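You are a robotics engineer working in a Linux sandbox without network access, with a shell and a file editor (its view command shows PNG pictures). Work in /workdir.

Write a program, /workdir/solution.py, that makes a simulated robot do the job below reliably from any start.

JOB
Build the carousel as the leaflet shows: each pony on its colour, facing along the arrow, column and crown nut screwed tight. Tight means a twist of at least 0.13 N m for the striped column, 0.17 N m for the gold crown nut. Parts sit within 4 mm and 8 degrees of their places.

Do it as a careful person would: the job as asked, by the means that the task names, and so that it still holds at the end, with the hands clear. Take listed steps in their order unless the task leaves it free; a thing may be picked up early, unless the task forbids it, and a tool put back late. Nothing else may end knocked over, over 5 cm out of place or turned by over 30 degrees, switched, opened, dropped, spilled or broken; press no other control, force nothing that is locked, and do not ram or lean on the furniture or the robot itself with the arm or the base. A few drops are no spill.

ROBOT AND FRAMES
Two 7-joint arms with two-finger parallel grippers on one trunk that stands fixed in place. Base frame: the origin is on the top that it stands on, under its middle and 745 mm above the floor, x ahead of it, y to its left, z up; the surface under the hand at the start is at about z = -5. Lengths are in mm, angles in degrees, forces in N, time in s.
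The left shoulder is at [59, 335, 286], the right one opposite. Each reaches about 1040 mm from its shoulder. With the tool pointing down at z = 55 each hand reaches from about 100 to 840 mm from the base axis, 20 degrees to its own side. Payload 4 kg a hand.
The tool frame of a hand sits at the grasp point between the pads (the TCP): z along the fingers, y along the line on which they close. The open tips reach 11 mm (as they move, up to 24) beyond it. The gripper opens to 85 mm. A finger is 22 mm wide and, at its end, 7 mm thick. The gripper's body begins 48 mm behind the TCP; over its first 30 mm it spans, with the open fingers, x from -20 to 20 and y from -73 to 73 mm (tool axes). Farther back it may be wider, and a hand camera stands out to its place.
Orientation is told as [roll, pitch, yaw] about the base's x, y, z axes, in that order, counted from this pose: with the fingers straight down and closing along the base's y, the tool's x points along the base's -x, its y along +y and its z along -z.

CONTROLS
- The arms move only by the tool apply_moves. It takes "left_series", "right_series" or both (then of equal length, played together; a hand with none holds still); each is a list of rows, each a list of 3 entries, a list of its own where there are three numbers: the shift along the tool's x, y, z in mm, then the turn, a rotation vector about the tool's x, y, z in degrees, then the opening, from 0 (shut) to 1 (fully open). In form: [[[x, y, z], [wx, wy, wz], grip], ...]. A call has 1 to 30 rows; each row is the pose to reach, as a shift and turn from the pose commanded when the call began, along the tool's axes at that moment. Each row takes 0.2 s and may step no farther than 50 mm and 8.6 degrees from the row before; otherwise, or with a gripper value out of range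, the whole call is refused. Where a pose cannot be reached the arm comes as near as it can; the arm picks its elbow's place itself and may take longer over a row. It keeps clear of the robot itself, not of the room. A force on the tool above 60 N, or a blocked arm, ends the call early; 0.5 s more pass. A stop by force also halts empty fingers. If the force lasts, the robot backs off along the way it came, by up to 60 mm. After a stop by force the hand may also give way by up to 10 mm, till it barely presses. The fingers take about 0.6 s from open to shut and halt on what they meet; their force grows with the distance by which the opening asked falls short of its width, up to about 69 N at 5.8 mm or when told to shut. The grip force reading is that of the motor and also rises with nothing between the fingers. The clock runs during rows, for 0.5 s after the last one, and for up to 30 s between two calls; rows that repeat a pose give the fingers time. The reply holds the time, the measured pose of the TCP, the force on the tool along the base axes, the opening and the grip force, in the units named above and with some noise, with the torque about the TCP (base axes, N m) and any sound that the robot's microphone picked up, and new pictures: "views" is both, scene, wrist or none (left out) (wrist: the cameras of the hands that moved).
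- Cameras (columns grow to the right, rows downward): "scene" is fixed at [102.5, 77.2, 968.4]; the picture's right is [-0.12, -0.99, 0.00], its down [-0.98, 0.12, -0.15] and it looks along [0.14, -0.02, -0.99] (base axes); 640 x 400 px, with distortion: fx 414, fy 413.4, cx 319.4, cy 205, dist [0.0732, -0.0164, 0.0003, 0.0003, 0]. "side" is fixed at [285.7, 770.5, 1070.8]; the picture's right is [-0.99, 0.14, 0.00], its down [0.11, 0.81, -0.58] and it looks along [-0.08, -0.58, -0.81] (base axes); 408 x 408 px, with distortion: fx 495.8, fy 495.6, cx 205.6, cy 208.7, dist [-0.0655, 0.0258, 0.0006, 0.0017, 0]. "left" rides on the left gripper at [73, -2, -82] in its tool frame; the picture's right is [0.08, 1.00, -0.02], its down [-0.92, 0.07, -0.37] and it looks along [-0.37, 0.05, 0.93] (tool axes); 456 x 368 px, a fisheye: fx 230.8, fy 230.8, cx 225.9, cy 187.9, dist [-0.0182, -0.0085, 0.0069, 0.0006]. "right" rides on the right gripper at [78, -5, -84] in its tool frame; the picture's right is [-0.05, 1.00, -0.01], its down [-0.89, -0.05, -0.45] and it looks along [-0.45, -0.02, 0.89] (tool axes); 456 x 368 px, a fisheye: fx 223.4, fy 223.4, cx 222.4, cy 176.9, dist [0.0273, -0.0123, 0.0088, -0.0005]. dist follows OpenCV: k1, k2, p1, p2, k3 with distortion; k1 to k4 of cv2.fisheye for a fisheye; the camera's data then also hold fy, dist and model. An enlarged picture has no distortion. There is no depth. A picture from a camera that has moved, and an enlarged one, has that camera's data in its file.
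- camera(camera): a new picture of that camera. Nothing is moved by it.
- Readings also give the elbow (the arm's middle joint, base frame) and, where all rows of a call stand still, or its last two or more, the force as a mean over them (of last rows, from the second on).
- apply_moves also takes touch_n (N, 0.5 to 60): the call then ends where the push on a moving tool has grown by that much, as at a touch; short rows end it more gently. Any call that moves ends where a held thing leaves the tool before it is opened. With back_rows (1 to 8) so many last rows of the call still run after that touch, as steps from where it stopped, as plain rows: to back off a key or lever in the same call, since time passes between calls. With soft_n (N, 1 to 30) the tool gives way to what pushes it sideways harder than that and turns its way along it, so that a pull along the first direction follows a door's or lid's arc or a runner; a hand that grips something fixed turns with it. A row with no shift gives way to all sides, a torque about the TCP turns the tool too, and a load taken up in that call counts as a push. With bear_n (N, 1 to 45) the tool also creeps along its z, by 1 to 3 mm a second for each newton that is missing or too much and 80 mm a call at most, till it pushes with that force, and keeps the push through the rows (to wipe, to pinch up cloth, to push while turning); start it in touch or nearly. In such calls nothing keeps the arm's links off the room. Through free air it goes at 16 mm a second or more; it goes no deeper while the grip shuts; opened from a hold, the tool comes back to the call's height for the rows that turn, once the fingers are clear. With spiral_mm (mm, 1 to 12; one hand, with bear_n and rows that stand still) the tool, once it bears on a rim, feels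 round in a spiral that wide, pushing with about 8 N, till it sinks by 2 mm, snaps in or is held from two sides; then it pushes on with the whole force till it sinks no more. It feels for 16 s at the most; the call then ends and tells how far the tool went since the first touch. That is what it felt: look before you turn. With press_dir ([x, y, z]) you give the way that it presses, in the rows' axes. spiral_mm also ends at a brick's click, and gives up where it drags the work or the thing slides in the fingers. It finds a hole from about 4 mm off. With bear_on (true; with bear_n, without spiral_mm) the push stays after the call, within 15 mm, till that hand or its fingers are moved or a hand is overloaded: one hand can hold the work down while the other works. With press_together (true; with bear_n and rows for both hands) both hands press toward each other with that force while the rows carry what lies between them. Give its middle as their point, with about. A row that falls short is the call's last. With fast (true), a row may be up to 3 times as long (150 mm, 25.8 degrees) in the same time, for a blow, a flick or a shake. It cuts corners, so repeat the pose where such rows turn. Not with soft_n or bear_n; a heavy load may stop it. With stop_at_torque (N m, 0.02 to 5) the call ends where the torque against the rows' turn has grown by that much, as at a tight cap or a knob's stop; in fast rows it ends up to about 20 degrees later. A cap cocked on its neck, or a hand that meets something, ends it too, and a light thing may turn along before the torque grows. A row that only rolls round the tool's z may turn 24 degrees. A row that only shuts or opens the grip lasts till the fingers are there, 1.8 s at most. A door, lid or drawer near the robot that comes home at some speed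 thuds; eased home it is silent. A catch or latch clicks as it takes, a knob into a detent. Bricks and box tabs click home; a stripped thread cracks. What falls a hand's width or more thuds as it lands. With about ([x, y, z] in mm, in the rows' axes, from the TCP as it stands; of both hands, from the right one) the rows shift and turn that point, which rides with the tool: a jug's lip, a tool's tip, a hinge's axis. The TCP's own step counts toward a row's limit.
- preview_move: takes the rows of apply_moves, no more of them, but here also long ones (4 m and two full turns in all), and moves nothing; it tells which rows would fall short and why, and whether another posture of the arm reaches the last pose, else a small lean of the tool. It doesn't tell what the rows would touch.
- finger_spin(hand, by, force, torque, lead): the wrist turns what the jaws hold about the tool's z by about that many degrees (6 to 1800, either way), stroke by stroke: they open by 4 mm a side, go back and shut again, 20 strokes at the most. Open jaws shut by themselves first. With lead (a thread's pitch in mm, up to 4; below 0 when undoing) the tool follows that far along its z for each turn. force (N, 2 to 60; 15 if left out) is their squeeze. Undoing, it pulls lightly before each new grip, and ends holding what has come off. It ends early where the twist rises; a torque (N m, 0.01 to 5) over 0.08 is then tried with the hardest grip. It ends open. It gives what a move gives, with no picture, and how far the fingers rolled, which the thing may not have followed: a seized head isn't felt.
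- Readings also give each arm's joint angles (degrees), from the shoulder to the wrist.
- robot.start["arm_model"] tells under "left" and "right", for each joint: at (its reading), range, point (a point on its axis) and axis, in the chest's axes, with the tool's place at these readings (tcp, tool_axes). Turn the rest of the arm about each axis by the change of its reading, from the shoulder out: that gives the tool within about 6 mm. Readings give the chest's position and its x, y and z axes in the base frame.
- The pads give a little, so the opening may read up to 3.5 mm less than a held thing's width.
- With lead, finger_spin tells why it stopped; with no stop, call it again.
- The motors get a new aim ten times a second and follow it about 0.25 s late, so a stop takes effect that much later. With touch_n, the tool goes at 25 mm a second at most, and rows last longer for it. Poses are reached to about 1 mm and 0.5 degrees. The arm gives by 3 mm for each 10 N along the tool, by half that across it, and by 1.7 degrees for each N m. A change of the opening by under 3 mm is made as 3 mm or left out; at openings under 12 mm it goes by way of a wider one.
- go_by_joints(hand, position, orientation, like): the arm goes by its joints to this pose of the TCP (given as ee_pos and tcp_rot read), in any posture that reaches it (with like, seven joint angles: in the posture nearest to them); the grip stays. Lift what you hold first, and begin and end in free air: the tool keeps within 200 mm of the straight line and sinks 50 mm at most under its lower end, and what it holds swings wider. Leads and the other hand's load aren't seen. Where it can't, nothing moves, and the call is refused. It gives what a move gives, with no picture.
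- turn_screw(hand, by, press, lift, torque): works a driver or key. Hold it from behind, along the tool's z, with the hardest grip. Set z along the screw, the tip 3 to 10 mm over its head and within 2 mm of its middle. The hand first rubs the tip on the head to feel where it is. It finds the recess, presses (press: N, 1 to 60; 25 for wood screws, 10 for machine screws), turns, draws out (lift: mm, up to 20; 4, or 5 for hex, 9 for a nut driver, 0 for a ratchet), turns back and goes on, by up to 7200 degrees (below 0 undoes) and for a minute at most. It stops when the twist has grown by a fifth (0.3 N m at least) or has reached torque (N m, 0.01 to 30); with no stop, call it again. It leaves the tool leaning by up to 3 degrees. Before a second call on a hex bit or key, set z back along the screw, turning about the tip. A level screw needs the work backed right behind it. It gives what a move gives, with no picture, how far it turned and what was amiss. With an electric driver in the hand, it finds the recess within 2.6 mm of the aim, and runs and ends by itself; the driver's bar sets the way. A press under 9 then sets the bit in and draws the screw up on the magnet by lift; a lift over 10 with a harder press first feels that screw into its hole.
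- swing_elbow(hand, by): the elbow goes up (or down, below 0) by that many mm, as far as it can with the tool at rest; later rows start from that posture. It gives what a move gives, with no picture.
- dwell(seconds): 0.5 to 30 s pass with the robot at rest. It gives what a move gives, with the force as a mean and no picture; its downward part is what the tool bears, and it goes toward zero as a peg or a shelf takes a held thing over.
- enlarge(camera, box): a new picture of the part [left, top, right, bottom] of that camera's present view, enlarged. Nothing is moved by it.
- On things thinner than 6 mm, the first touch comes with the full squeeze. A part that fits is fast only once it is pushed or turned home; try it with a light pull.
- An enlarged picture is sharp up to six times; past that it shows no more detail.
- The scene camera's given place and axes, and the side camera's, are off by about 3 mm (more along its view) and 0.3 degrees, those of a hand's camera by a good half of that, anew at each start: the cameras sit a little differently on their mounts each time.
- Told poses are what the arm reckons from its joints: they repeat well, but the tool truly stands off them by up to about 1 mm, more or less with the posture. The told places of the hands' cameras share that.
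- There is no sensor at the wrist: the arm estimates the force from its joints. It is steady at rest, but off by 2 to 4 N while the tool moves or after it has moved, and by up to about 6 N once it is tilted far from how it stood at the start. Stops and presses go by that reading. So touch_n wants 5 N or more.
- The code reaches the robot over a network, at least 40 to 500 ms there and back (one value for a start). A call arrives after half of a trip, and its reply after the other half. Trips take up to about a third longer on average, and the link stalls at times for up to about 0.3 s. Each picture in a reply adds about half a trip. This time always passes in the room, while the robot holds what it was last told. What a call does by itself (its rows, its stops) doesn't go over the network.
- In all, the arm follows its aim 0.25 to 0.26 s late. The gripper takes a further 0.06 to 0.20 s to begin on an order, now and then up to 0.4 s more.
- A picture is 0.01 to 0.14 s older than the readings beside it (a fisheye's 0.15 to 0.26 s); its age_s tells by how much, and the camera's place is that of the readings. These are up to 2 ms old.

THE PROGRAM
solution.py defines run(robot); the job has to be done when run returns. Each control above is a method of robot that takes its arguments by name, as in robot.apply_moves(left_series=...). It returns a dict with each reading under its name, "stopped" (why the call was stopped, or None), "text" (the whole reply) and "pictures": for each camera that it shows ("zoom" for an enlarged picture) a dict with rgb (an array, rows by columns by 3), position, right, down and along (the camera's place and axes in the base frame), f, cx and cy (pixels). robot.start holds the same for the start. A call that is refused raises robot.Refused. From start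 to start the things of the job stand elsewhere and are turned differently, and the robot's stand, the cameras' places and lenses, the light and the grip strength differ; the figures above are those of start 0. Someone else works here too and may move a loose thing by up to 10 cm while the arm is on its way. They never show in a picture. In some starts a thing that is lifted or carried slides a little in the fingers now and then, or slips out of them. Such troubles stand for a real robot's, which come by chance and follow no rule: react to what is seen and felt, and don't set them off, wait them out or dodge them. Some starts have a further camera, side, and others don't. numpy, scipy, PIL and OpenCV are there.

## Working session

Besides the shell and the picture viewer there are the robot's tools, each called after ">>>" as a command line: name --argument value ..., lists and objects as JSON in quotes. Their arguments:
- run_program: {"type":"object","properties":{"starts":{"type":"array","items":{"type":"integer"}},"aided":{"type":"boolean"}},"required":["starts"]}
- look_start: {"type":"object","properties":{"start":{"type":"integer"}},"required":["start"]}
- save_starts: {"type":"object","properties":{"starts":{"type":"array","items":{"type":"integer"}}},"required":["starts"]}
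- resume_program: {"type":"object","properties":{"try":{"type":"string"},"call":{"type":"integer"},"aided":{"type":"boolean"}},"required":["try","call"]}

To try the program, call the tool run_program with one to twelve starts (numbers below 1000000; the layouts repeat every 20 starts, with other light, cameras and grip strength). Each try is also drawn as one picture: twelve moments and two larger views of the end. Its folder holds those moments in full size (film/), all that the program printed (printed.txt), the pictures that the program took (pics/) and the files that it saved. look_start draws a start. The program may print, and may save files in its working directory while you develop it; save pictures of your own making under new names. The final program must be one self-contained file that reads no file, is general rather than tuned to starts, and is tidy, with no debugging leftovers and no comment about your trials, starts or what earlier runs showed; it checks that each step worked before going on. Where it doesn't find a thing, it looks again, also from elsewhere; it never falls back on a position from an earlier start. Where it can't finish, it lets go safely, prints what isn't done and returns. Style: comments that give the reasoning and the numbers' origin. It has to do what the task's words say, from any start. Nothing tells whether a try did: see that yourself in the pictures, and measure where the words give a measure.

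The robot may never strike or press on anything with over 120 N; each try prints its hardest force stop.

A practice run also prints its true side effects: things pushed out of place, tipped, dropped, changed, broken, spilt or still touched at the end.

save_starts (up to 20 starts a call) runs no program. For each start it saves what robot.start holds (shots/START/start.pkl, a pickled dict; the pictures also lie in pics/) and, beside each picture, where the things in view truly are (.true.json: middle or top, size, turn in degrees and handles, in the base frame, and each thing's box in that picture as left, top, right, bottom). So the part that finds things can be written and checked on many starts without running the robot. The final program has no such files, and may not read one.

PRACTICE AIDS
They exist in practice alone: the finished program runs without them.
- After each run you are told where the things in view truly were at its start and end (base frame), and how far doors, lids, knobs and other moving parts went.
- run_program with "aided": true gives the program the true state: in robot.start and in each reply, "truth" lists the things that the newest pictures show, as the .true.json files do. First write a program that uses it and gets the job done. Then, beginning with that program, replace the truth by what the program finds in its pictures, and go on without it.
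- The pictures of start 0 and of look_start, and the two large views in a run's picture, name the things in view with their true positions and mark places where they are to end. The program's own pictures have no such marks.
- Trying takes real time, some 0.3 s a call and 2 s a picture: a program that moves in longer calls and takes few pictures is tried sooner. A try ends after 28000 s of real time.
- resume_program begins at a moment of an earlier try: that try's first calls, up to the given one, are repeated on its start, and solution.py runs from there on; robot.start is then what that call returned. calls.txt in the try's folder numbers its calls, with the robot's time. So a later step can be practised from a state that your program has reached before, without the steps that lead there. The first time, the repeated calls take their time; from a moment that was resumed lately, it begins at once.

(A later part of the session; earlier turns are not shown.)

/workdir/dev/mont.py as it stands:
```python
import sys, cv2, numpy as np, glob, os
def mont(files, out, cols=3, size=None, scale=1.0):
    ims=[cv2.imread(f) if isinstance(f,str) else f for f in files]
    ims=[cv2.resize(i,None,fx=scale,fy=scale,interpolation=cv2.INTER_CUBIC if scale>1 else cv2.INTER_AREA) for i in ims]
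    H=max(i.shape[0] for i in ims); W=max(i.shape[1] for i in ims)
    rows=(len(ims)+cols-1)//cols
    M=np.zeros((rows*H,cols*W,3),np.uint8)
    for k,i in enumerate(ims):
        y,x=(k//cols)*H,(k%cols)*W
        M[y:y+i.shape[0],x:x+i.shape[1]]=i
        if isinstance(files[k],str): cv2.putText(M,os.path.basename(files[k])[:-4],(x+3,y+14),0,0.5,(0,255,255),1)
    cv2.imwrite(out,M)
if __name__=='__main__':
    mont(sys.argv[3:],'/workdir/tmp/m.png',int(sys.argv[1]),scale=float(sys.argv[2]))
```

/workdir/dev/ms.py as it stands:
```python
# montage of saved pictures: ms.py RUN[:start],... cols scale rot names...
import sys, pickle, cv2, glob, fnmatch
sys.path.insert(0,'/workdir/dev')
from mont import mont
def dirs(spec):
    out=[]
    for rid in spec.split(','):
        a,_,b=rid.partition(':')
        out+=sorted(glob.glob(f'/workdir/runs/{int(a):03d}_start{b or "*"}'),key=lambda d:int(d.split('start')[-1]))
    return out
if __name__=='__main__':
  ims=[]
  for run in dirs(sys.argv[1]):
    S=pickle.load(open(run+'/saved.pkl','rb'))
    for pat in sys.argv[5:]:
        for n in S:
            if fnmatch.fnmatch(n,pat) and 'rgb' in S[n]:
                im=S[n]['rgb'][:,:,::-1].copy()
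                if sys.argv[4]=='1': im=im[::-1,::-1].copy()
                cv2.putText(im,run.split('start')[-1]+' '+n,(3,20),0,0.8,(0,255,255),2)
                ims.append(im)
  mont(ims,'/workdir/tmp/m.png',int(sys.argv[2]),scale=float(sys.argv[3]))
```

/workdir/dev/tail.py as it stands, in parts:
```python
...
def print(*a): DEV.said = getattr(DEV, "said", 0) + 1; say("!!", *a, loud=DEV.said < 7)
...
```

```bash
cd /workdir; python3 dev/pecks.py 21 30 736 900 170 | cut -c1-1100| head -10; awk '/^\[ (7[4-7][0-9]) /' runs/021_start30/log.txt | grep -E 'bear_n|stopped|set_f' | tr -s ' ' | cut -c1-190; grep -h "stopped" runs/021_start30/log.txt | cut -c15- | sed 's/[0-9.]\+/N/g' | sort | uniq -c | sort -rn | head
```

```text
739 set_fingers -> right 0.0 reads 27.5 gf 43.0
744 fit#128 check_load nut m=0.58 [311.4 106.5 180.3] yaw 14.2 lean 0.0 | err [0.4 0.4 -0.3] yaw -109 tilt 0
744 fit#129 check_load nut m=0.48 [313.2 105.3 175.7] yaw 9.1 lean 6.0 | err [3.8 -1.3 -4.9] yaw -114 tilt 0
744 fit#130 aim canopy m=0.83 [310.2 106.4 105.9] yaw -92.6 lean 0.0 | err [0.2 0.4 1.] yaw 60 tilt 0
   pecks: @748 (310.3,105.7) 189.5 191.0 187.7
758 screw
   pecks: 6/43:188:7 6/43:188:-2 6/43:187:9 6/43:188:11 6/43:187:11 |26.9 6/43:187:7 6/43:186:9 6/43:186:14 6/43:186:12 6/43:186:5 |27.5 6/43:184:8 6/43:184:4 6/43:184:18 6/43:183:19 6/43:183:14 |27.5 6/43:185:11 6/43:184:13 10/8:184:6 10/8:184:13 10/8:184:18 10/8:184:17 10/8:184:21 |27.2 6/5:183:19 |27.5 |27.5 10/8:182:18 10/8:182:16 10/8:182:19 10/8:182:19 10/8:182:16 10/8:182:17 10/8:182:14 10/8:182:16 10/8:182:22 10/8:182:22 10/8:182:28 |27.5 6/5:183:5 |27.5 |27.5 14/5:182:14 |27.5 3/5:181:4 |27.2 9/5:182:1 |27.2 6/5:182:12 |27.5 |27.5 10/8:182:8 10/8:181:9 10/8:181:10 10/8:181:4 10/8:181:0 10/8:181:9 10/8:181:14 10/8:181:14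 10/8:181:13 10/8:181:16 10/8:181:20 10/8:181:18 10/8:181:20
[ 748 1338.0] stopped: stopped in row 12 (right hand): the force on the tool changed by as much as was asked; the commanded pose now 
[ 753 1345.1] stopped: stopped in row 10 (right hand): the force on the tool changed by as much as was asked; the commanded pose now 
[ 758 1352.6] stopped: stopped in row 13 (right hand): the force on the tool changed by as much as was asked; the commanded pose now 
[ 759 1354.6] bear_n 6 43 [310.7, 107.1, 187.6] [1.3, 1.3, 5.8] q7 60.60 T 0.07
[ 760 1356.6] bear_n 6 43 [311.0, 107.7, 187.5] [2.2, -0.1, 7.2] q7 22.20 T -0.02
[ 761 1358.6] bear_n 6 43 [311.1, 107.8, 187.4] [2.3, -0.7, 6.6] q7 -15.90 T 0.09
[ 762 1360.7] bear_n 6 43 [311.0, 108.4, 187.5] [3.0, 1.3, 4.0] q7 -53.90 T 0.11
[ 763 1362.7] bear_n 6 43 [312.1, 107.5, 187.4] [2.4, 1.3, 6.0] q7 -91.50 T 0.11
[ 766 1365.9] set_fingers -> right 43.0 reads 43.2 gf 0.6
[ 770 1373.3] set_fingers -> right 0.0 reads 26.9 gf 43.1
[ 771 1375.3] bear_n 6 43 [310.0, 106.8, 186.9] [-1.1, -4.8, 5.7] q7 25.10 T 0.07
[ 772 1377.4] bear_n 6 43 [308.9, 110.8, 186.4] [-3.1, 0.6, 4.8] q7 -11.60 T 0.09
[ 773 1379.4] bear_n 6 43 [311.8, 109.9, 186.5] [-0.2, 7.4, 5.8] q7 -47.70 T 0.14
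[ 774 1381.4] bear_n 6 43 [314.3, 107.3, 186.0] [3.2, 6.1, 5.1] q7 -84.20 T 0.12
[ 775 1383.4] bear_n 6 43 [314.0, 105.5, 185.8] [7.0, 5.7, 6.3] q7 -121.30 T 0.05
[ 778 1387.3] set_fingers -> right 43.0 reads 43.5 gf 0.0
      8   stopped: stopped in row N (left hand): the force on the tool changed by as much as was asked; the commanded pose now l
      6   stopped: stopped in row N (right hand): the force on the tool changed by as much as was asked; the commanded pose now 
      6   stopped: stopped in row N (left hand): the force on the tool changed by as much as was asked; the commanded pose now li
      3   stopped: stopped in row N (right hand): the force on the tool changed by as much as was asked; the commanded pose now l
```

```bash
cd /workdir; grep bear_n runs/021_start20/log.txt | awk '{gsub(/[\[\],]/," "); if ($1>1122) {printf "%s/%s dq %.1f z %s Fz %s T %s | ", $4,$5,$13-q,$8,$11,$15; n++; if(n%3==0) print ""}; q=$13}' | tail -22; echo; grep bear_n runs/021_start22/log.txt | awk '{gsub(/[\[\],]/," "); if ($1>400) {printf "%s/%s dq %.1f z %s Fz %s T %s | ", $4,$5,$13-q,$8,$11,$15; n++; if(n%3==0) print ""}; q=$13}' | tail -12
```

```text
6/5 dq -14.9 z 175.0 Fz 6.1 T -0.05 | 10/8 dq 2.2 z 174.3 Fz 8.2 T -0.16 | 10/8 dq 6.5 z 174.1 Fz 6.9 T -0.16 | 
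10/8 dq 6.2 z 174.0 Fz 9.9 T 0.01 | 6/5 dq -15.8 z 173.6 Fz 5.4 T -0.20 | 10/8 dq 2.3 z 173.6 Fz 9.9 T -0.19 | 
10/8 dq 6.4 z 173.7 Fz 10.3 T -0.28 | 10/8 dq 6.3 z 173.6 Fz 9.1 T -0.14 | 10/8 dq 6.1 z 173.5 Fz 11.7 T -0.11 | 
10/8 dq 6.2 z 173.4 Fz 8.1 T -0.01 | 6/5 dq -27.2 z 173.6 Fz 3.7 T -0.11 | 10/8 dq 2.1 z 173.4 Fz 10.7 T -0.19 | 
10/8 dq 6.4 z 173.3 Fz 8.4 T -0.07 | 10/8 dq 6.3 z 173.3 Fz 10.9 T -0.07 | 10/8 dq 6.3 z 173.2 Fz 10.6 T -0.05 | 
10/8 dq 6.2 z 173.1 Fz 11.0 T -0.06 | 10/8 dq 5.6 z 173.0 Fz 8.7 T -0.16 | 10/8 dq 6.0 z 172.9 Fz 11.7 T -0.10 | 
10/8 dq 5.7 z 172.9 Fz 7.6 T -0.17 | 10/8 dq 5.8 z 172.8 Fz 9.4 T -0.12 | 10/8 dq 5.7 z 172.6 Fz 11.0 T -0.06 | 
10/8 dq 5.4 z 172.5 Fz 10.2 T -0.26 | 10/8 dq 5.5 z 172.4 Fz 10.4 T -0.05 | 10/8 dq 5.8 z 172.3 Fz 6.6 T 0.00 | 
6/5 dq -75.3 z 172.9 Fz 5.7 T -0.06 | 10/8 dq 2.1 z 173.1 Fz 9.5 T -0.13 | 10/8 dq 6.2 z 173.0 Fz 9.5 T -0.29 | 
10/8 dq 6.2 z 172.9 Fz 10.0 T -0.25 | 10/8 dq 6.2 z 172.8 Fz 11.9 T -0.06 | 10/8 dq 5.9 z 172.6 Fz 8.3 T -0.09 | 
10/8 dq 6.1 z 172.8 Fz 12.2 T -0.18 | 10/8 dq 5.6 z 172.6 Fz 8.6 T -0.06 | 10/8 dq 5.6 z 172.4 Fz 6.1 T -0.10 | 
10/8 dq 6.0 z 171.9 Fz 11.2 T -0.19 | 10/8 dq 5.4 z 171.7 Fz 9.4 T -0.15 | 10/8 dq 6.1 z 171.6 Fz 11.3 T -0.14 | 
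10/8 dq 5.5 z 171.4 Fz 9.2 T -0.14 | 10/8 dq 5.7 z 171.4 Fz 9.0 T -0.17 | 10/8 dq 5.4 z 171.3 Fz 9.8 T -0.11 | 
10/8 dq 6.3 z 170.2 Fz 8.2 T 0.18 | 6/5 dq -75.8 z 171.8 Fz 2.8 T 0.03 | 14/5 dq -0.6 z 171.8 Fz 9.2 T -0.10 | 
3/5 dq -0.1 z 172.4 Fz 2.1 T -0.15 | 9/5 dq -0.2 z 171.8 Fz 6.6 T -0.19 | 6/5 dq -0.3 z 172.6 Fz 4.0 T -0.21 | 
10/8 dq 2.0 z 171.6 Fz 6.5 T -0.23 | 10/8 dq 6.3 z 170.7 Fz 10.0 T 0.26 | 6/5 dq -7.9 z 171.9 Fz 3.7 T -0.08 | 
14/5 dq -0.2 z 171.8 Fz 10.0 T -0.04 | 3/5 dq -0.8 z 171.7 Fz 1.1 T -0.14 | 9/5 dq -0.8 z 171.5 Fz 5.2 T -0.03 | 
6/5 dq 0.1 z 172.1 Fz 4.6 T -0.12 | 14/5 dq -0.2 z 172.3 Fz 10.2 T -0.15 | 3/5 dq -0.5 z 172.1 Fz 3.3 T -0.05 | 
9/5 dq -0.1 z 172.2 Fz 6.7 T 0.06 | 6/5 dq -0.5 z 172.0 Fz 3.7 T 0.04 | 14/5 dq -0.6 z 171.5 Fz 10.1 T 0.03 | 
3/5 dq -0.4 z 172.3 Fz -0.9 T -0.12 | 9/5 dq -0.4 z 172.5 Fz 7.1 T -0.12 | 6/5 dq -0.5 z 171.8 Fz 4.7 T -0.09 | 
14/5 dq 0.2 z 171.6 Fz 8.4 T -0.12 | 3/5 dq -1.0 z 172.2 Fz 0.7 T -0.01 | 9/5 dq -0.3 z 172.3 Fz 7.5 T -0.05 | 
6/5 dq -0.1 z 171.4 Fz 1.8 T -0.01 | 14/5 dq -0.2 z 171.4 Fz 8.6 T -0.02 | 
10/8 dq -6.3 z 178.8 Fz 8.7 T 0.11 | 10/8 dq -6.4 z 178.6 Fz 9.4 T 0.03 | 10/8 dq -6.5 z 178.5 Fz 9.8 T -0.02 | 
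10/8 dq -6.3 z 178.5 Fz 8.2 T 0.06 | 10/8 dq -6.6 z 178.2 Fz 9.0 T 0.04 | 10/8 dq -6.8 z 177.7 Fz 8.2 T 0.01 | 
10/8 dq -6.5 z 176.6 Fz 8.2 T 0.10 | 10/8 dq -6.2 z 176.6 Fz 10.6 T 0.14 | 6/5 dq 127.5 z 179.1 Fz 7.8 T 0.01 | 
14/5 dq 1.0 z 178.4 Fz 11.9 T 0.08 | 3/5 dq 0.3 z 178.6 Fz 2.0 T 0.07 | 9/5 dq -0.5 z 179.8 Fz 7.4 T 0.00 | 
6/5 dq 0.7 z 179.3 Fz 4.0 T -0.03 | 10/8 dq -3.2 z 179.0 Fz 7.3 T 0.05 | 10/8 dq -6.9 z 178.7 Fz 11.0 T 0.03 | 
10/8 dq -6.7 z 178.5 Fz 7.3 T 0.01 | 10/8 dq -7.2 z 178.4 Fz 10.6 T 0.01 | 10/8 dq -6.3 z 178.6 Fz 11.0 T 0.15 | 
6/5 dq 28.3 z 178.6 Fz 4.6 T -0.01 | 14/5 dq 0.6 z 178.4 Fz 11.7 T 0.01 | 3/5 dq 0.4 z 178.6 Fz 1.8 T 0.00 | 
9/5 dq 0.4 z 178.4 Fz 7.8 T 0.01 | 6/5 dq -0.1 z 178.7 Fz 7.4 T 0.01 | 10/8 dq -2.5 z 178.3 Fz 10.0 T -0.02 | 
10/8 dq -6.8 z 178.2 Fz 11.0 T 0.05 | 10/8 dq -7.0 z 177.9 Fz 8.1 T 0.03 | 10/8 dq -7.1 z 177.8 Fz 8.7 T 0.03 | 
10/8 dq -6.5 z 177.6 Fz 9.5 T 0.13 | 6/5 dq 27.9 z 178.2 Fz 6.1 T 0.07 | 10/8 dq -2.1 z 178.3 Fz 9.5 T 0.07 | 
10/8 dq -7.1 z 178.1 Fz 9.2 T 0.02 | 10/8 dq -6.9 z 178.0 Fz 11.0 T 0.03 | 10/8 dq -6.8 z 177.8 Fz 8.3 T 0.17 | 
6/5 dq 23.8 z 177.6 Fz 4.9 T 0.17 | 
```

```bash
cd /workdir; python3 dev/pecks.py 21 1 642 940 170 | sed 's/ |[0-9.]*/ |/g' | head -3 | cut -c1-2200; echo; for s in 1 20 22 34; do python3 dev/pecks.py 21 $s 85 300 170 | grep '6/43' | sed 's/ |[0-9.]*/ |/g; s/6.43:[0-9]*:/f/g; s/10.8:[0-9][0-9]//g' | cut -c1-900; done
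```

```text
642 set_fingers -> right 0.0 reads 26.0 gf 32.4
642 screw
   pecks: 6/43:184:-4 6/43:183:1 6/43:183:0 6/43:182:-4 6/43:182:-1 | 6/43:182:-6 6/43:181:4 6/43:181:1 6/43:180:-4 6/43:180:-10 | 6/43:180:-4 6/43:180:-12 6/43:180:-6 6/43:179:-7 6/43:178:-3 | 6/43:179:-2 10/8:179:0 10/8:178:-8 10/8:177:-1 10/8:176:-10 10/8:175:-14 | 10/8:178:-6 10/8:178:-6 10/8:177:-12 10/8:175:-7 | 10/8:178:-24 10/8:178:-17 10/8:178:-9 10/8:177:-3 10/8:176:-12 10/8:176:-4 10/8:176:-13 10/8:176:4 10/8:176:6 10/8:176:3 10/8:176:-3 10/8:176:8 | 6/5:178:-5 | | 10/8:178:-2 10/8:176:-3 10/8:176:-5 10/8:175:-8 10/8:175:-4 | 10/8:178:-3 10/8:178:-3 10/8:177:-7 10/8:176:0 10/8:174:-9 | 10/8:177:-1 10/8:176:7 | 6/5:177:-2 | | 10/8:177:-1 10/8:176:-2 10/8:175:2 10/8:174:-3 | 10/8:176:-6 10/8:174:1 | 10/8:177:10 | 6/5:176:17 | | 14/5:175:-6 | 3/5:177:3 | 9/5:176:8 | 6/5:177:17 | | 14/5:176:10 | 3/5:176:22 | 9/5:177:23 | 6/5:177:23 | | 14/5:176:8 | 3/5:177:21 | 9/5:176:9 | 6/5:177:20 | | 14/5:176:1 | 3/5:176:5 | 9/5:177:8 | 6/5:176:9

   pecks: f9 f10 f8 f5 f7 | f5 f-2 f2 f4 f-9 | f3 f-2 f-6 f4 f1 | f3 f7 1:1 1:-4 1:-5 0:-8 0:-8 0:-8 0:4 0:8 0:6 0:8 0:4 0:8 9:5 9:3 9:6 9:2 | 1:-7 1:-2 1:0 1:2 1:1 1:4 0:1 0:1 0:-1 0:-9 0:-11 0:-9 0:-13 0:-7 0:-6 9:5 9:13 | 6/5:120:13 | | 14/5:119:9
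   pecks: f18 f20 f17 f28 f17 | f14 f10 f18 f1 f31 | f21 f14 f13 f1 f14 | f19 f5 7:17 7:11 7:10 7:14 6:19 6:13 6:13 6:12 6:15 6:11 6:24 6:13 6:23 6:24 6:27 | 6/5:117:10 | | 14/5:117:8 | 3/5:117:19 | 9/5:116:9 | 6/5:116:16 | | 7:6 7:15 7:19 7:23 6:21 6:9 6:8 6:-1 6:12 6:31 | 6/5:116:18 | | 6:12 6:9 6:12 6:8 6:2 6:9 6:14 6:14 6:35 | 6/5:116:13 | | 14/5:115:13 | 3/5:116:5 | 9/5:115:5 | 6/5:116:8 | | 6:17 6:19 6:14 6:8 6:12 5:24 5:53
   pecks: f-3 f-4 f-1 f1 f5 | f7 f10 f2 f-8 f4 | f0 f7 f13 f-7 f4 | f3 f-6 0:3 0:11 0:3 0:-1 0:-1 0:7 0:1 0:11 9:4 9:-9 9:9 9:11 9:8 9:4 9:6 9:-1 | 9:0 9:2 9:2 9:-6 9:-9 8:4 8:-1 8:-12 8:-3 8:-9 8:-2 8:-4 8:8 8:10 8:20 | 6/5:119:29
   pecks: f2 f20 f11 f11 f10 | f9 f16 f5 f8 f5 | f2 f-2 f8 f18 f5 | f8 f1 7:9 7:1 7:5 7:17 7:15 7:10 6:14 6:6 6:1 6:11 6:10 6:3 6:1 6:7 6:13 6:6 | 6:8 6:14 6:6 6:6 6:0 6:10 5:-2 5:9 5:15 5:11 5:11 5:17 5:-3 5:16 5:11 5:0 5:10 5:2 5:3 5:4 5:5 4:13 4:0 4:10 4:-2 4:11 4:8 | 4:-3 4:5 4:13 4:10 4:27 | 6/5:124:21
```

```bash
cd /workdir; python3 dev/pecks.py 21 32 744 1043 170 | sed 's/ |[0-9.]*/ |/g' | cut -c1-400 | head -24;  python3 dev/pecks.py 21 32 30 160 170 | cut -c1-300 | head -50
```

```text
   pecks: @744 (300.9,-78.2) 187.8
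744 screw
   pecks: 6/43:187:-4 6/43:187:2 6/43:187:-15 6/43:186:-15 6/43:186:-17 | 6/43:184:-9 6/43:184:-3 6/43:184:-9 6/43:183:-8 6/43:183:0 | 6/43:184:-6 6/43:183:-14 6/43:183:-8 6/43:183:-12 6/43:182:-12 | 6/43:182:-14 6/43:182:-13 10/8:182:-16 10/8:182:0 10/8:182:3 | 6/5:182:-7 | | 14/5:182:-3 | 3/5:182:1 | 9/5:182:-3 | 6/5:182:4 | | 10/8:181:-2 10/8:181:-15 10/8:181:-14 10/8:181:-1 10/8:181:6 | 6/5:18
941 screw -> {'column'}
942 advance nut
949 fit#119 measure nut m=0.39 [301.1 -78.1 149.4] yaw -48.4 lean 2.6 | err [1.4 -0.1 -1.] yaw -137 tilt 0
949 spot -> nut m=0.56 [305.6 -83.3 129.3] yaw 0.6 lean 4.0| err [7.3 -6.2 -21.] yaw -88 tilt 0
949 fit#120 measure nut m=0.39 [301.2 -78. 149.3] yaw -0.4 lean 2.6 | err [1.4 -0.1 -1.] yaw -89 tilt 0
949 spot -> nut m=0.41 [300.3 -77.4 149.9] yaw -0.0 lean 2.3| err [0.9 0.1 -0.4] yaw -89 tilt 0
949 fit#121 measure nut m=0.38 [301.1 -78.1 149.4] yaw 3.9 lean 2.6 | err [1.4 -0.2 -0.9] yaw -85 tilt 0
949 measure -> False size [0.992 0.992 1.045]
951 spot -> nut m=0.31 [84. 8.5 15.2] yaw -13.2 lean 90.0| err [-218.8 70.2 -151.8] yaw -102 tilt 0
959 spot -> nut m=0.35 [330.2 248.4 169.8] yaw -28.5 lean 115.0| err [24. 313.1 -4.2] yaw -117 tilt 0
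963 spot -> nut m=0.41 [39.6 51.4 20.4] yaw 179.7 lean 114.3| err [-259.3 144.6 -153.5] yaw 91 tilt 0
966 spot -> nut m=0.51 [73.5 -134.7 14.7] yaw 150.3 lean 89.8| err [-217.2 -42.2 -152.3] yaw 61 tilt 0
972 fit#122 measure nut m=0.13 [68.6 -123.4 25.3] yaw 147.6 lean 93.1 | err [-221.5 -31.3 -142.6] yaw 59 tilt 0
972 spot -> nut m=0.13 [108.8 -104.4 15.3] yaw 90.5 lean 89.7| err [-173.5 -26.3 -151.6] yaw 2 tilt 0
972 fit#123 measure nut m=0.14 [105. -98.4 -4.9] yaw 90.1 lean 91.9 | err [-177.3 -20.4 -172.5] yaw 1 tilt 0
972 spot -> nut m=0.19 [72.4 -116.9 16.] yaw 90.2 lean 89.6| err [-209.9 -38.8 -150.9] yaw 1 tilt 0
972 fit#124 measure nut m=0.15 [76.2 -111.7 3.] yaw 88.1 lean 87.6 | err [-206.1 -34.2 -163.3] yaw -1 tilt 0
972 measure -> False size [0.992 0.992 1.045]
977 spot -> nut m=0.24 [128.7 -324.8 16.7] yaw 89.7 lean 90.7| err [-153.6 -246.9 -150.5] yaw 1 tilt 0
980 spot -> nut m=0.53 [283.8 264.6 21.1] yaw 75.0 lean 114.3| err [-0.5 338.6 -152.8] yaw -14 tilt 0
989 fit#125 measure nut m=0.19 [293.2 274.7 9.1] yaw 64.6 lean 109.3 | err [8.2 345.3 -163.5] yaw -24 tilt 0
32 spot -> canopy m=0.16 [312.6 -73.5 20.9] yaw 33.1 lean 3.8| err [-51. 203.8 18.3] yaw 127 tilt 0
32 spot -> nut m=0.50 [309.4 277.5 15.9] yaw -45.8 lean 114.9| err [226. 462.4 0.1] yaw -72 tilt 87
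35 spot -> canopy m=0.05 [-13.1 20.8 -3.1] yaw 49.5 lean 0.4| err [-378.1 297.7 -5.6] yaw 143 tilt 0
35 spot -> nut m=0.25 [58.2 12.1 17.] yaw 106.3 lean 115.0| err [-0.9 211.2 1.2] yaw 80 tilt 87
42 spot -> canopy m=0.85 [363.5 -275.3 0.6] yaw 26.0 lean 0.3| err [-1.4 1.5 -2.] yaw 120 tilt 0
42 spot -> nut m=0.62 [89.2 -184.9 10.8] yaw -63.5 lean 87.5| err [1.9 3. 2.5] yaw -90 tilt 87
47 fit#4 calibrate pads m=0.87 [336.9 -119.1 114.2] yaw 45.0 lean 179.9
52 fit#5 measure platform m=0.91 [304.2 -73.8 23.8] yaw -92.8 lean 0.2 | err [-0.8 0.2 0.7] yaw 0 tilt 0
52 measure -> True size [0.995 0.995 1.]
52 set_upright None
58 fit#7 measure nut m=0.58 [87.6 -186.9 7.1] yaw -64.8 lean 83.1 | err [0.2 1.4 0.] yaw -91 tilt 87
58 spot -> nut m=0.74 [89.7 -186.7 13.6] yaw -64.4 lean 87.6| err [2.2 1.4 5.2] yaw -90 tilt 87
58 fit#8 measure nut m=0.61 [87.4 -186.6 6.2] yaw -63.9 lean 80.8 | err [0.3 1.4 -0.3] yaw -90 tilt 87
58 spot -> nut m=0.68 [86. -186.8 14.] yaw -63.5 lean 87.5| err [-1.3 1.1 5.7] yaw -89 tilt 87
58 fit#9 measure nut m=0.59 [87.7 -186.9 7.3] yaw -65.3 lean 83.7 | err [0.2 1.4 0.] yaw -91 tilt 87
58 measure -> True size [0.995 0.995 1.]
58 misfit -> nut [-208.3 200.7 -46.5] yaw -89.9 lean 80.8
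58 plan -> None
58 plan -> left h11 tool [77.5 -191.5 25.9] yaw -153.7 lean 179.2 to board tool [424.6 29.2 26.2] yaw 83.6 lean 122.0 cpu 89
66 fit#11 sight nut m=0.41 [88.2 -186.5 6.3] yaw -64.4 lean 80.9 | err [1. 1.6 -0.2] yaw -90 tilt 87
67 !! the nut is not where it was
75 fit#13 calibrate pads m=0.78 [271.1 -15.7 117.] yaw -135.1 lean 180.0
80 fit#14 measure platform m=0.83 [305.8 -73.8 24.3] yaw -92.6 lean 0.1 | err [0.8 0.1 1.2] yaw 0 tilt 0
80 measure -> True size [0.993 0.993 1.]
80 set_upright None
88 fit#16 measure nut m=0.64 [87.2 -187.1 8.3] yaw -63.8 lean 87.6 | err [-0.1 0.8 0.] yaw -90 tilt 87
88 measure -> True size [0.993 0.993 1.]
88 misfit -> nut [-208.7 200.4 -44.3] yaw -89.7 lean 87.5
88 plan -> None
88 plan -> left h11 tool [75.2 -193. 26.6] yaw -153.6 lean 172.4 to board tool [424.4 29. 26.2] yaw 83.6 lean 122.0 cpu 93
98 fit#18 sight nut m=0.65 [87.5 -187.6 8.5] yaw -64.0 lean 87.8 | err [0.2 0.4 0.1] yaw -90 tilt 87
102 set_fingers -> left 0.0 reads 26.9 gf 69.4
105 REFUSED go_by_joints it found no way there; nothing moved {'position': array([424., 28., 75.]), 'orientation': array([-0., 58., -96.]), 'like': array([59., 71., 0., 54., 
107 stopped: stopped (left hand): the held thing left the tool; the commanded pose is now the measured one
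107 plan -> left h11 tool [424. 28.3 74.8] yaw 83.1 lean 121.9 to board tool [75.2 -193.2 27.8] yaw -154.2 lean 172.2 cpu 94
107 plan -> left h11 tool [424. 28.3 74.8] yaw 83.1 lean 121.9 to board tool [75.2 -193.2 27.8] yaw -154.2 lean 172.2 cpu 95
109 !! the nut slipped out of the fingers
116 fit#20 measure platform m=0.82 [305.2 -73.5 24.4] yaw -92.6 lean 0.2 | err [0.1 0.5 1.3] yaw 0 tilt 0
116 measure -> True size [0.992 0.992 1.]
116 set_upright None
122 fit#22 measure nut m=0.02 [414.4 51.8 63.4] yaw 171.2 lean 22.7 | err [-15. 127. 65.1] yaw -23 tilt 115
122 spot -> nut m=0.51 [467.4 25.2 14.] yaw 86.7 lean 86.6| err [53.4 93.3 2.] yaw -107 tilt 115
122 fit#23 measure nut m=0.29 [464.8 31.5 29.5] yaw 85.7 lean 85.6 | err [50.7 99.3 17.7] yaw -108 tilt 115
122 spot -> nut m=0.16 [341.3 99.1 14.9] yaw 45.8 lean 90.0| err [-77.2 156.9 1.9] yaw -148 tilt 115
122 fit#24 measure nut m=0.10 [363.7 95.7 49.3] yaw 46.8 lean 89.6 | err [-54.6 153.7 36.5] yaw -147 tilt 115
122 measure -> False size [0.992 0.992 1.]
124 spot -> nut m=0.86 [430.6 -81.7 21.] yaw -177.9 lean 114.4| err [0. 1.8 1.4] yaw -12 tilt 115
130 fit#25 measure nut m=0.70 [430.4 -83.3 20.1] yaw -175.2 lean 114.6 | err [-0.4 0.2 0.5] yaw -9 tilt 115
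130 measure -> True size [0.992 0.992 1.]
130 misfit -> nut [145.3 143.4 -32.5] yaw 158.9 lean 114.8
```

```bash
cd /workdir; cat dev/fm.py; python3 dev/fm.py 21:32 3 0.8 119 7 11
```

```text
# fm.py RUN:start cols scale fitnumbers... (n or n_i)  -> tmp/m.png ; several RUN:start groups allowed as tokens with ':'
import sys,glob; sys.path.insert(0,'/workdir/dev')
from mont import mont
fs=[]; cols,scale=int(sys.argv[2]),float(sys.argv[3])
for a in [sys.argv[1]]+sys.argv[4:]:
    if ':' in a: r,s=a.split(':'); d=f'/workdir/runs/{int(r):03d}_start{s}'; continue
    n,_,i=a.partition('_'); fs+=sorted(glob.glob(f'{d}/f{int(n):03d}_{i or "*"}.jpg'))
import cv2
mont([cv2.imread(f) for f in fs],'/workdir/tmp/m.png',cols,scale=scale)
```

View /workdir/tmp/m.png

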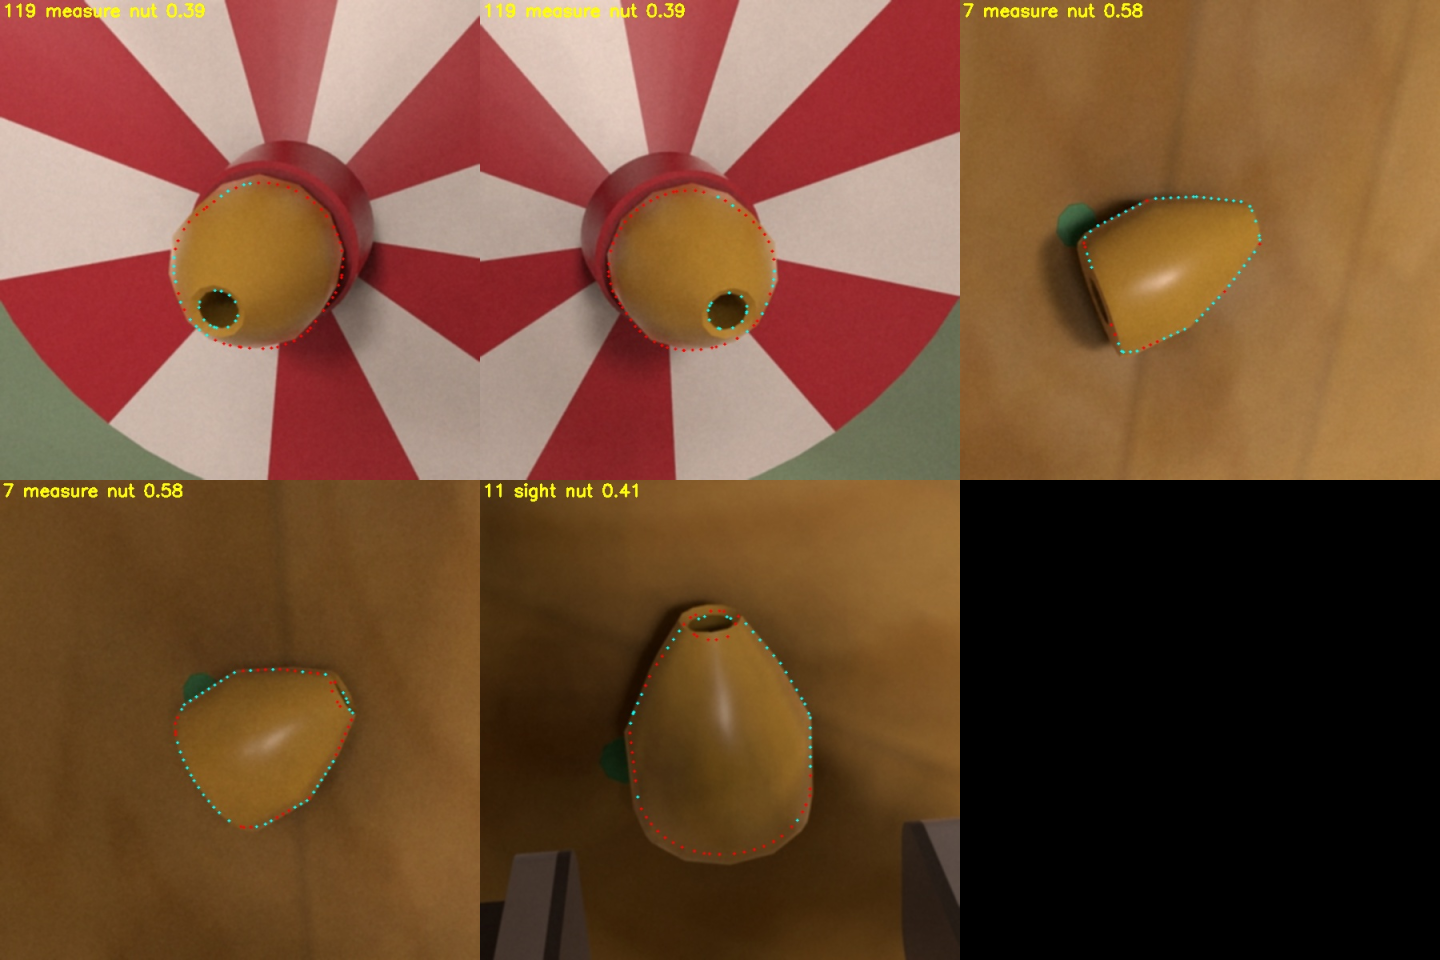

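```bash
cd /workdir; cat > dev/ms2.py <<'E'
import re,sys,glob,collections
import numpy as np
D=collections.defaultdict(lambda:([],[]))
for f in sorted(glob.glob('/workdir/runs/0[12][1679]_start*/log.txt')):
    if '011' in f: continue
    best={}
    for l in open(f):
        m=re.match(r'\[ *(\d+) +[\d.]+\] +fit#(\d+) (\w+) ([a-z ]+) m=([\d.]+) moved.*err \[(.*?)\].* age (\d+)',l)
        if not m or m[4] in('board',) or int(m[7])>3: continue
        e=np.linalg.norm([float(x) for x in m[6].split()]); k=(m[1],m[3],m[4].split()[-1])
        best.setdefault(k,[]).append((float(m[5]),e,f.split('/')[-2].replace('_start',':')+'#'+m[2]))
    for k,v in best.items():
        good=[x for x in v if x[1]<3.5]; bad=[x for x in v if x[1]>8]
        if good: D[k[1:]][0].append(max(good))
        elif bad: D[k[1:]][1].append(max(bad))
for k,(g,b) in sorted(D.items()):
    g.sort(); b.sort(reverse=True)
    print(k,len(g),'median %.2f'%np.median([x[0] for x in g]),'low',[x[0] for x in g[:6]],g[0][2],'| false',len(b),[(x[0],round(x[1])) for x in b[:6]])
E
python3 dev/ms2.py; cat dev/lib.py | head -70
```

```text
('aim', 'canopy') 38 median 0.87 low [0.74, 0.74, 0.75, 0.77, 0.77, 0.78] 021:20#93 | false 1 [(0.07, 29)]
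('aim', 'column') 35 median 0.72 low [0.53, 0.56, 0.56, 0.57, 0.57, 0.58] 021:32#99 | false 0 []
('aim', 'nut') 55 median 0.57 low [0.28, 0.29, 0.3, 0.36, 0.38, 0.38] 021:22#114 | false 1 [(0.43, 8)]
('aim', 'pennant') 13 median 0.67 low [0.41, 0.55, 0.61, 0.63, 0.66, 0.66] 016:7#105 | false 1 [(0.68, 8)]
('aim', 'platform') 156 median 0.80 low [0.35, 0.37, 0.61, 0.63, 0.64, 0.65] 021:39#41 | false 0 []
('aim', 'pony') 40 median 0.73 low [0.63, 0.63, 0.64, 0.65, 0.67, 0.67] 016:7#64 | false 0 []
('check_load', 'canopy') 14 median 0.87 low [0.75, 0.79, 0.79, 0.86, 0.86, 0.87] 021:20#78 | false 0 []
('check_load', 'column') 25 median 0.72 low [0.65, 0.65, 0.68, 0.68, 0.7, 0.7] 017:5#33 | false 7 [(0.45, 22), (0.45, 20), (0.44, 20), (0.32, 51), (0.28, 43), (0.25, 41)]
('check_load', 'nut') 55 median 0.58 low [0.45, 0.47, 0.48, 0.49, 0.49, 0.49] 021:20#118 | false 3 [(0.56, 11), (0.5, 11), (0.47, 9)]
('check_load', 'pennant') 16 median 0.68 low [0.48, 0.54, 0.57, 0.62, 0.64, 0.66] 021:27#105 | false 1 [(0.49, 10)]
('check_load', 'pony') 90 median 0.75 low [0.33, 0.41, 0.43, 0.49, 0.49, 0.51] 017:8#142 | false 0 []
('measure', 'canopy') 73 median 0.73 low [0.55, 0.58, 0.61, 0.62, 0.63, 0.63] 021:20#81 | false 48 [(0.41, 32), (0.41, 21), (0.35, 29), (0.33, 58), (0.33, 30), (0.32, 60)]
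('measure', 'column') 79 median 0.78 low [0.55, 0.55, 0.55, 0.56, 0.56, 0.57] 021:38#22 | false 4 [(0.35, 10), (0.11, 129), (0.09, 53), (0.08, 219)]
('measure', 'nut') 129 median 0.66 low [0.39, 0.43, 0.43, 0.46, 0.47, 0.48] 021:32#120 | false 33 [(0.53, 178), (0.38, 143), (0.37, 147), (0.36, 436), (0.36, 289), (0.34, 472)]
('measure', 'pennant') 75 median 0.71 low [0.43, 0.45, 0.47, 0.48, 0.49, 0.51] 021:27#119 | false 0 []
('measure', 'platform') 127 median 0.82 low [0.51, 0.53, 0.54, 0.54, 0.54, 0.54] 017:18#61 | false 0 []
('measure', 'pony') 236 median 0.72 low [0.22, 0.24, 0.25, 0.26, 0.28, 0.39] 021:39#140 | false 37 [(0.57, 236), (0.57, 236), (0.56, 236), (0.56, 236), (0.54, 236), (0.52, 236)]
('misfit', 'canopy') 21 median 0.80 low [0.11, 0.14, 0.56, 0.73, 0.73, 0.73] 021:34#109 | false 1 [(0.08, 9)]
('misfit', 'column') 22 median 0.13 low [0.09, 0.09, 0.1, 0.1, 0.11, 0.12] 021:20#83 | false 0 []
('misfit', 'nut') 38 median 0.44 low [0.28, 0.33, 0.34, 0.34, 0.34, 0.35] 016:7#112 | false 0 []
('misfit', 'platform') 134 median 0.75 low [0.38, 0.58, 0.58, 0.58, 0.59, 0.6] 021:39#29 | false 0 []
('sight', 'canopy') 24 median 0.91 low [0.75, 0.81, 0.81, 0.82, 0.85, 0.86] 021:20#73 | false 0 []
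('sight', 'column') 43 median 0.82 low [0.48, 0.66, 0.67, 0.72, 0.73, 0.73] 016:6#42 | false 0 []
('sight', 'nut') 74 median 0.68 low [0.41, 0.52, 0.55, 0.55, 0.55, 0.56] 021:32#12 | false 0 []
('sight', 'pennant') 49 median 0.69 low [0.3, 0.37, 0.46, 0.47, 0.5, 0.51] 021:27#124 | false 0 []
('sight', 'pony') 123 median 0.81 low [0.61, 0.61, 0.67, 0.68, 0.7, 0.71] 021:27#54 | false 0 []
import os; os.environ["OMP_NUM_THREADS"]=os.environ["OPENBLAS_NUM_THREADS"]="1"
import sys,glob,pickle,time,json
sys.path.insert(0,'/workdir/dev')
from mont import mont
from ms import dirs
for _f in sorted(glob.glob('/workdir/src/*.py')): exec(compile(open(_f).read(),_f,'exec'))
np.set_printoptions(precision=2,suppress=True,linewidth=200)
def data(spec='9,10'):
    return {int(d.split('start')[-1]):pickle.load(open(d+'/saved.pkl','rb')) for d in dirs(spec)}
def TR(S,key):
    for p in S.values():
        for t in p.get('truth') or p.get('readings',{}).get('truth',[]):
            if key in t['name']: return t
def sizes(S):
    sx=TR(S,'board')['size'][0]/660; sz=TR(S,'column')['size'][2]/130
    return np.array([sx,sx,sz])
def mkview(p,off=(0,0,0)):
    if p.get('tool') is None: return View(p)
    return View(p,p['tool'][:3,:3]@np.array(off,float),[Thing('hand',gripper_shape(round(p['width'])),p['tool'])])
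def overlay(view,things,text='',k=2,others=(),gain=1.0,spacing=1.0):
    im=cv2.resize(np.clip(view.rgb[:,:,::-1]*gain,0,255).astype(np.uint8),None,fx=k,fy=k,interpolation=cv2.INTER_CUBIC)
    for th in things:
        P,N,col,_=th.outline(view,spacing,[o for o in others if o.name!=th.name])
        if not len(P): continue
        w=max(0.3,0.7*view.grain(P.mean(0))); off,ev=edges_across(view,P,N,col,3*w+1); E=(ev*np.exp(-0.5*(off/w)**2)).max(1)
        for (u,v),e in zip((view.pixels(P)+0.5)*k-0.5,E):
            cv2.circle(im,(int(u*8),int(v*8)),8,(255,255,0) if e>0.5 else (0,0,255),-1,cv2.LINE_AA,3)
    cv2.putText(im,text,(3,int(12*k)),0,0.45*k,(0,255,255),max(1,int(k)))
    return im
def truepose(S,key,shape):
    t=TR(S,key); sz=sizes(S)
    mid=(shape.corners.min(0)+shape.corners.max(0))/2*sz
    return upright(t['centre'],t['yaw'])@frame(-mid)
def dump(run,start): return pickle.load(open(f'/workdir/runs/{run:03d}_start{start}/dump.pkl','rb'))
def dview(p):
    p=dict(p,rgb=cv2.imdecode(p['rgb'],1))
    return View(p,p['offset'],[Thing('hand',gripper_shape(round(p['width'])),p['tool'])] if p['tool'] is not None else [])
class FakeRobot:
    class Refused(Exception): pass
    def __init__(s,start): s.start=pickle.load(open(f'/workdir/shots/{start%20}/start.pkl','rb'))
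def fakejob(start,st):
    j=Job(FakeRobot(start)); j.poses,j.size,j.built=dict(st['poses']),st['size'],list(st['built']); return j
```

```bash
cd /workdir; python3 dev/pecks.py 21 38 425 480 150 | cut -c1-300 | head -30; python3 dev/pecks.py 21 39 660 715 150 | cut -c1-300 | head -30; python3 dev/pecks.py 21 27 660 725 150 | cut -c1-300 | grep -v spot | head -30
```

```text
425 advance pink pony
432 fit#72 measure pink pony m=0.72 [204.2 -13.2 1.] yaw -102.3 lean 1.9 | err [1.7 -0.5 -2.3] yaw -0 tilt 2
432 measure -> True size [0.977 0.977 1.047]
432 fit#74 misfit platform m=0.78 [254.9 -24.6 19.4] yaw -102.2 lean 0.0 | err [0.9 -0.6 0.1] yaw -0 tilt 0
432 misfit -> pink pony [-0.3 -0.1 -0.6] yaw -0.0 lean 1.9
432 advance yellow pony
438 fit#75 measure yellow pony m=0.80 [280.1 140.3 -4.7] yaw -88.5 lean 6.4 | err [1.2 0.1 -2.3] yaw 0 tilt 6
438 measure -> True size [0.977 0.977 1.047]
438 misfit -> yellow pony [10.3 -114.7 -6.3] yaw 103.7 lean 6.4
438 plan -> left h89 tool [280.3 128. 106.2] yaw -178.5 lean 173.6 to platform tool [265.8 26. 113.2] yaw 77.8 lean 180.0 cpu 78
442 fit#77 sight yellow pony m=0.81 [280.4 139.7 -4.6] yaw -88.5 lean 6.4 | err [1.5 -0.6 -2.2] yaw 1 tilt 6
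446 set_fingers -> left 0.0 reads 4.8 gf 91.5
448 plan -> left h89 tool [280.3 126.9 161.3] yaw -178.9 lean 173.7 to board tool [197.3 137.1 109.1] yaw -179.1 lean 179.9 cpu 79
450 !! the yellow pony slipped out of the fingers
457 fit#79 measure platform m=0.73 [254.7 -24.3 19.4] yaw -102.2 lean 0.2 | err [0.7 -0.3 0.1] yaw -0 tilt 0
457 measure -> True size [0.977 0.977 1.047]
457 advance yellow pony
463 fit#81 measure yellow pony m=0.06 [279.3 129.8 42.5] yaw -86.2 lean 6.8 | err [5.2 30.2 70.9] yaw 24 tilt 81
463 spot -> yellow pony m=0.29 [271.7 97.1 -3.5] yaw 65.7 lean 5.1| err [3.2 3.3 25.1] yaw 176 tilt 81
463 fit#82 measure yellow pony m=0.19 [272.5 104.3 -20.5] yaw 65.8 lean 5.9 | err [4.2 9.2 8.] yaw 176 tilt 81
463 spot -> yellow pony m=0.36 [259.5 85. -3.5] yaw 58.5 lean 4.3| err [-16.1 -5. 25.1] yaw 169 tilt 81
463 fit#83 measure yellow pony m=0.22 [263. 83.7 -15.2] yaw 61.9 lean 3.5 | err [-11.7 -6.3 13.5] yaw 172 tilt 81
463 measure -> False size [0.977 0.977 1.047]
465 spot -> yellow pony m=0.27 [269.3 86.8 -3.6] yaw 86.4 lean 4.7| err [-7.5 -7.1 25.] yaw -164 tilt 81
472 spot -> yellow pony m=0.37 [236. 82.8 50.7] yaw 63.2 lean 1.5| err [-35.7 -8.7 79.4] yaw 173 tilt 81
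475 spot -> yellow pony m=0.36 [287. 144.7 4.6] yaw -26.3 lean 91.3| err [-7.9 5.9 -18.6] yaw 84 tilt 81
478 spot -> yellow pony m=0.35 [275.4 101.7 -2.1] yaw -103.5 lean 1.3| err [3.4 7.9 26.7] yaw 6 tilt 81
662 fit#83 measure pink pony m=0.78 [171.2 -46.8 8.4] yaw -101.3 lean 1.8 | err [0.8 0.1 -1.8] yaw -0 tilt 2
662 measure -> True size [0.952 0.952 0.987]
662 fit#85 misfit platform m=0.76 [220.6 -56.8 25.4] yaw -101.3 lean 0.0 | err [0.6 0.2 0.3] yaw -0 tilt 0
662 misfit -> pink pony [-0.1 0.1 -0.2] yaw 0.0 lean 1.8
662 advance yellow pony
668 fit#86 measure yellow pony m=0.79 [210.9 203.9 4.1] yaw -81.0 lean 9.1 | err [-1.3 1. -0.6] yaw -0 tilt 9
668 measure -> True size [0.952 0.952 0.987]
668 misfit -> yellow pony [60.6 -203.2 -4.4] yaw 110.3 lean 9.1
668 plan -> right h89 tool [201.3 190. 109.1] yaw 158.4 lean 170.9 to platform tool [230.5 -7.3 114.9] yaw 48.7 lean 180.0 cpu 117
675 fit#88 sight yellow pony m=0.83 [212.4 202.5 4.1] yaw -80.7 lean 9.1 | err [-0.1 -0.1 -0.7] yaw 0 tilt 9
679 set_fingers -> right 0.0 reads 4.7 gf 55.2
682 stopped: stopped in row 7 (right hand): the held thing left the tool; the commanded pose is now the measured one
682 plan -> right h89 tool [290.9 94.8 218.4] yaw 158.7 lean 170.8 to board tool [225. 109.2 109.2] yaw 159.0 lean 179.9 cpu 118
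684 !! the yellow pony slipped out of the fingers
691 fit#90 measure platform m=0.61 [219.6 -56.5 25.4] yaw -101.3 lean 0.2 | err [-0.4 0.5 0.4] yaw -0 tilt 0
691 spot -> platform m=0.47 [219.5 -56.6 25.2] yaw -101.2 lean 0.3| err [-0.5 0.4 0.1] yaw -0 tilt 0
691 fit#91 measure platform m=0.61 [219.6 -56.5 25.4] yaw -101.3 lean 0.2 | err [-0.4 0.5 0.4] yaw -0 tilt 0
691 spot -> platform m=0.51 [219.5 -56.5 25.5] yaw -101.2 lean 0.2| err [-0.5 0.5 0.5] yaw -0 tilt 0
691 fit#92 measure platform m=0.61 [219.6 -56.5 25.4] yaw -101.3 lean 0.2 | err [-0.4 0.5 0.4] yaw -0 tilt 0
691 measure -> True size [0.952 0.952 0.987]
691 advance yellow pony
697 fit#94 measure yellow pony m=0.07 [307.6 105.5 110.1] yaw -80.6 lean 10.9 | err [7.3 56. 118.] yaw 179 tilt 134
697 spot -> yellow pony m=0.19 [337.4 192.5 3.] yaw -72.9 lean 2.2| err [40.5 149.5 11.8] yaw -173 tilt 134
697 fit#95 measure yellow pony m=0.11 [340.8 208.7 -22.3] yaw -78.4 lean 5.4 | err [42. 163.6 -13.6] yaw -178 tilt 134
697 spot -> yellow pony m=0.24 [306.1 47.6 1.1] yaw 134.4 lean 5.1| err [12.2 10.5 9.8] yaw 34 tilt 134
697 fit#96 measure yellow pony m=0.19 [302.4 44. -2.4] yaw 130.0 lean 7.1 | err [9.2 8.4 6.1] yaw 30 tilt 134
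697 measure -> False size [0.952 0.952 0.987]
699 spot -> yellow pony m=0.34 [296.4 46.8 3.5] yaw 99.7 lean 4.7| err [3. 3.6 12.3] yaw -0 tilt 134
707 spot -> yellow pony m=0.18 [-9.2 213.2 2.4] yaw -95.2 lean 1.2| err [-305.5 170.6 11.3] yaw 165 tilt 134
710 spot -> yellow pony m=0.33 [295.4 44.3 3.8] yaw 100.0 lean 2.2| err [-0.6 5.8 12.7] yaw 0 tilt 134
660 set_fingers -> left 0.0 reads 11.5 gf 65.0
662 REFUSED go_by_joints it found no way there; nothing moved {'position': array([311., -42., 256.]), 'orientation': array([0., 62., 40.]), 'like': array(
666 fit#105 check_load pennant m=0.48 [293.3 -56.2 198.] yaw -65.2 lean 0.8 | err [-0.4 -1. -1.2] yaw -0 tilt 1
666 fit#106 check_load pennant m=0.47 [291.4 -57.4 192.] yaw -65.3 lean 1.6 | err [-2.9 -2.9 -7.4] yaw -0 tilt 1
666 fit#107 aim nut m=0.49 [293.5 -56.9 147.4] yaw -96.1 lean 0.0 | err [-0.5 -0.9 -1.5] yaw -94 tilt 0
   pecks: @670 (310.9,-42.6) 220.7
673 advance pennant
681 fit#109 measure pennant m=0.42 [302.4 -54.4 162.1] yaw -71.8 lean 8.3 | err [3. 1. -1.4] yaw -5 tilt 2
681 fit#110 measure pennant m=0.49 [293.2 -55.8 162.8] yaw -67.4 lean 2.8 | err [0. 0.6 -0.9] yaw -0 tilt 2
681 fit#111 measure pennant m=0.41 [302.4 -54.4 162.1] yaw -71.7 lean 8.4 | err [3. 1. -1.5] yaw -5 tilt 2
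681 measure -> True size [0.986 0.986 1.012]
681 fit#113 misfit nut m=0.43 [293.6 -56.1 146.7] yaw -97.8 lean 0.0 | err [-0.4 -0.1 -2.1] yaw -96 tilt 0
681 misfit -> pennant [-0.2 -0.4 -0.9] yaw 29.1 lean 2.8
681 plan -> left h53 tool [296.4 -57.7 235.8] yaw -37.3 lean 177.2 to nut tool [293.6 -56.1 236.8] yaw -37.4 lean 180.0 cpu 60
685 fit#114 sight pennant m=0.37 [292.3 -54.9 162.8] yaw -66.7 lean 2.7 | err [-1. 1.4 -0.9] yaw 0 tilt 2
685 fit#115 sight pennant m=0.37 [292.3 -54.9 162.8] yaw -66.8 lean 2.8 | err [-1. 1.4 -0.9] yaw 0 tilt 2
686 !! the pennant is not where it was
693 fit#116 measure canopy m=0.64 [294.3 -55.5 102.3] yaw -97.0 lean 0.2 | err [0.2 0.6 -1.] yaw -60 tilt 0
693 measure -> True size [0.986 0.986 1.012]
693 advance pennant
699 fit#118 measure pennant m=0.43 [299.8 -55.2 163.2] yaw -69.7 lean 6.2 | err [1.8 0.8 -0.1] yaw -3 tilt 2
699 fit#119 measure pennant m=0.43 [299.7 -54.9 163.2] yaw -69.6 lean 6.3 | err [1.8 0.8 -0.2] yaw -3 tilt 2
699 fit#120 measure pennant m=0.23 [293.1 -55.7 163.6] yaw -161.7 lean 2.2 | err [-16.1 7.9 0.7] yaw -95 tilt 2
699 measure -> True size [0.986 0.986 1.012]
699 fit#122 misfit nut m=0.46 [293.9 -55.7 147.] yaw -96.5 lean 0.0 | err [-0.1 0.3 -1.8] yaw -95 tilt 0
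699 misfit -> pennant [-1.5 5.7 -0.9] yaw 27.5 lean 6.3
699 plan -> left h53 tool [292.2 -58. 235.8] yaw 35.5 lean 173.7 to nut tool [293.9 -55.7 237.2] yaw 35.4 lean 180.0 cpu 66
703 fit#123 sight pennant m=0.29 [299.4 -55.7 163.2] yaw -68.6 lean 6.3 | err [1.7 -0. -0.2] yaw -2 tilt 2
703 fit#124 sight pennant m=0.30 [299.5 -56. 163.1] yaw -68.4 lean 6.4 | err [1.8 -0.2 -0.2] yaw -1 tilt 2
704 !! the pennant is not where it was
```

```bash
cd /workdir; python3 dev/fm.py 21:38 4 0.62 82 21:39 96 21:27 110 114 124
```

```text
(no output)
```

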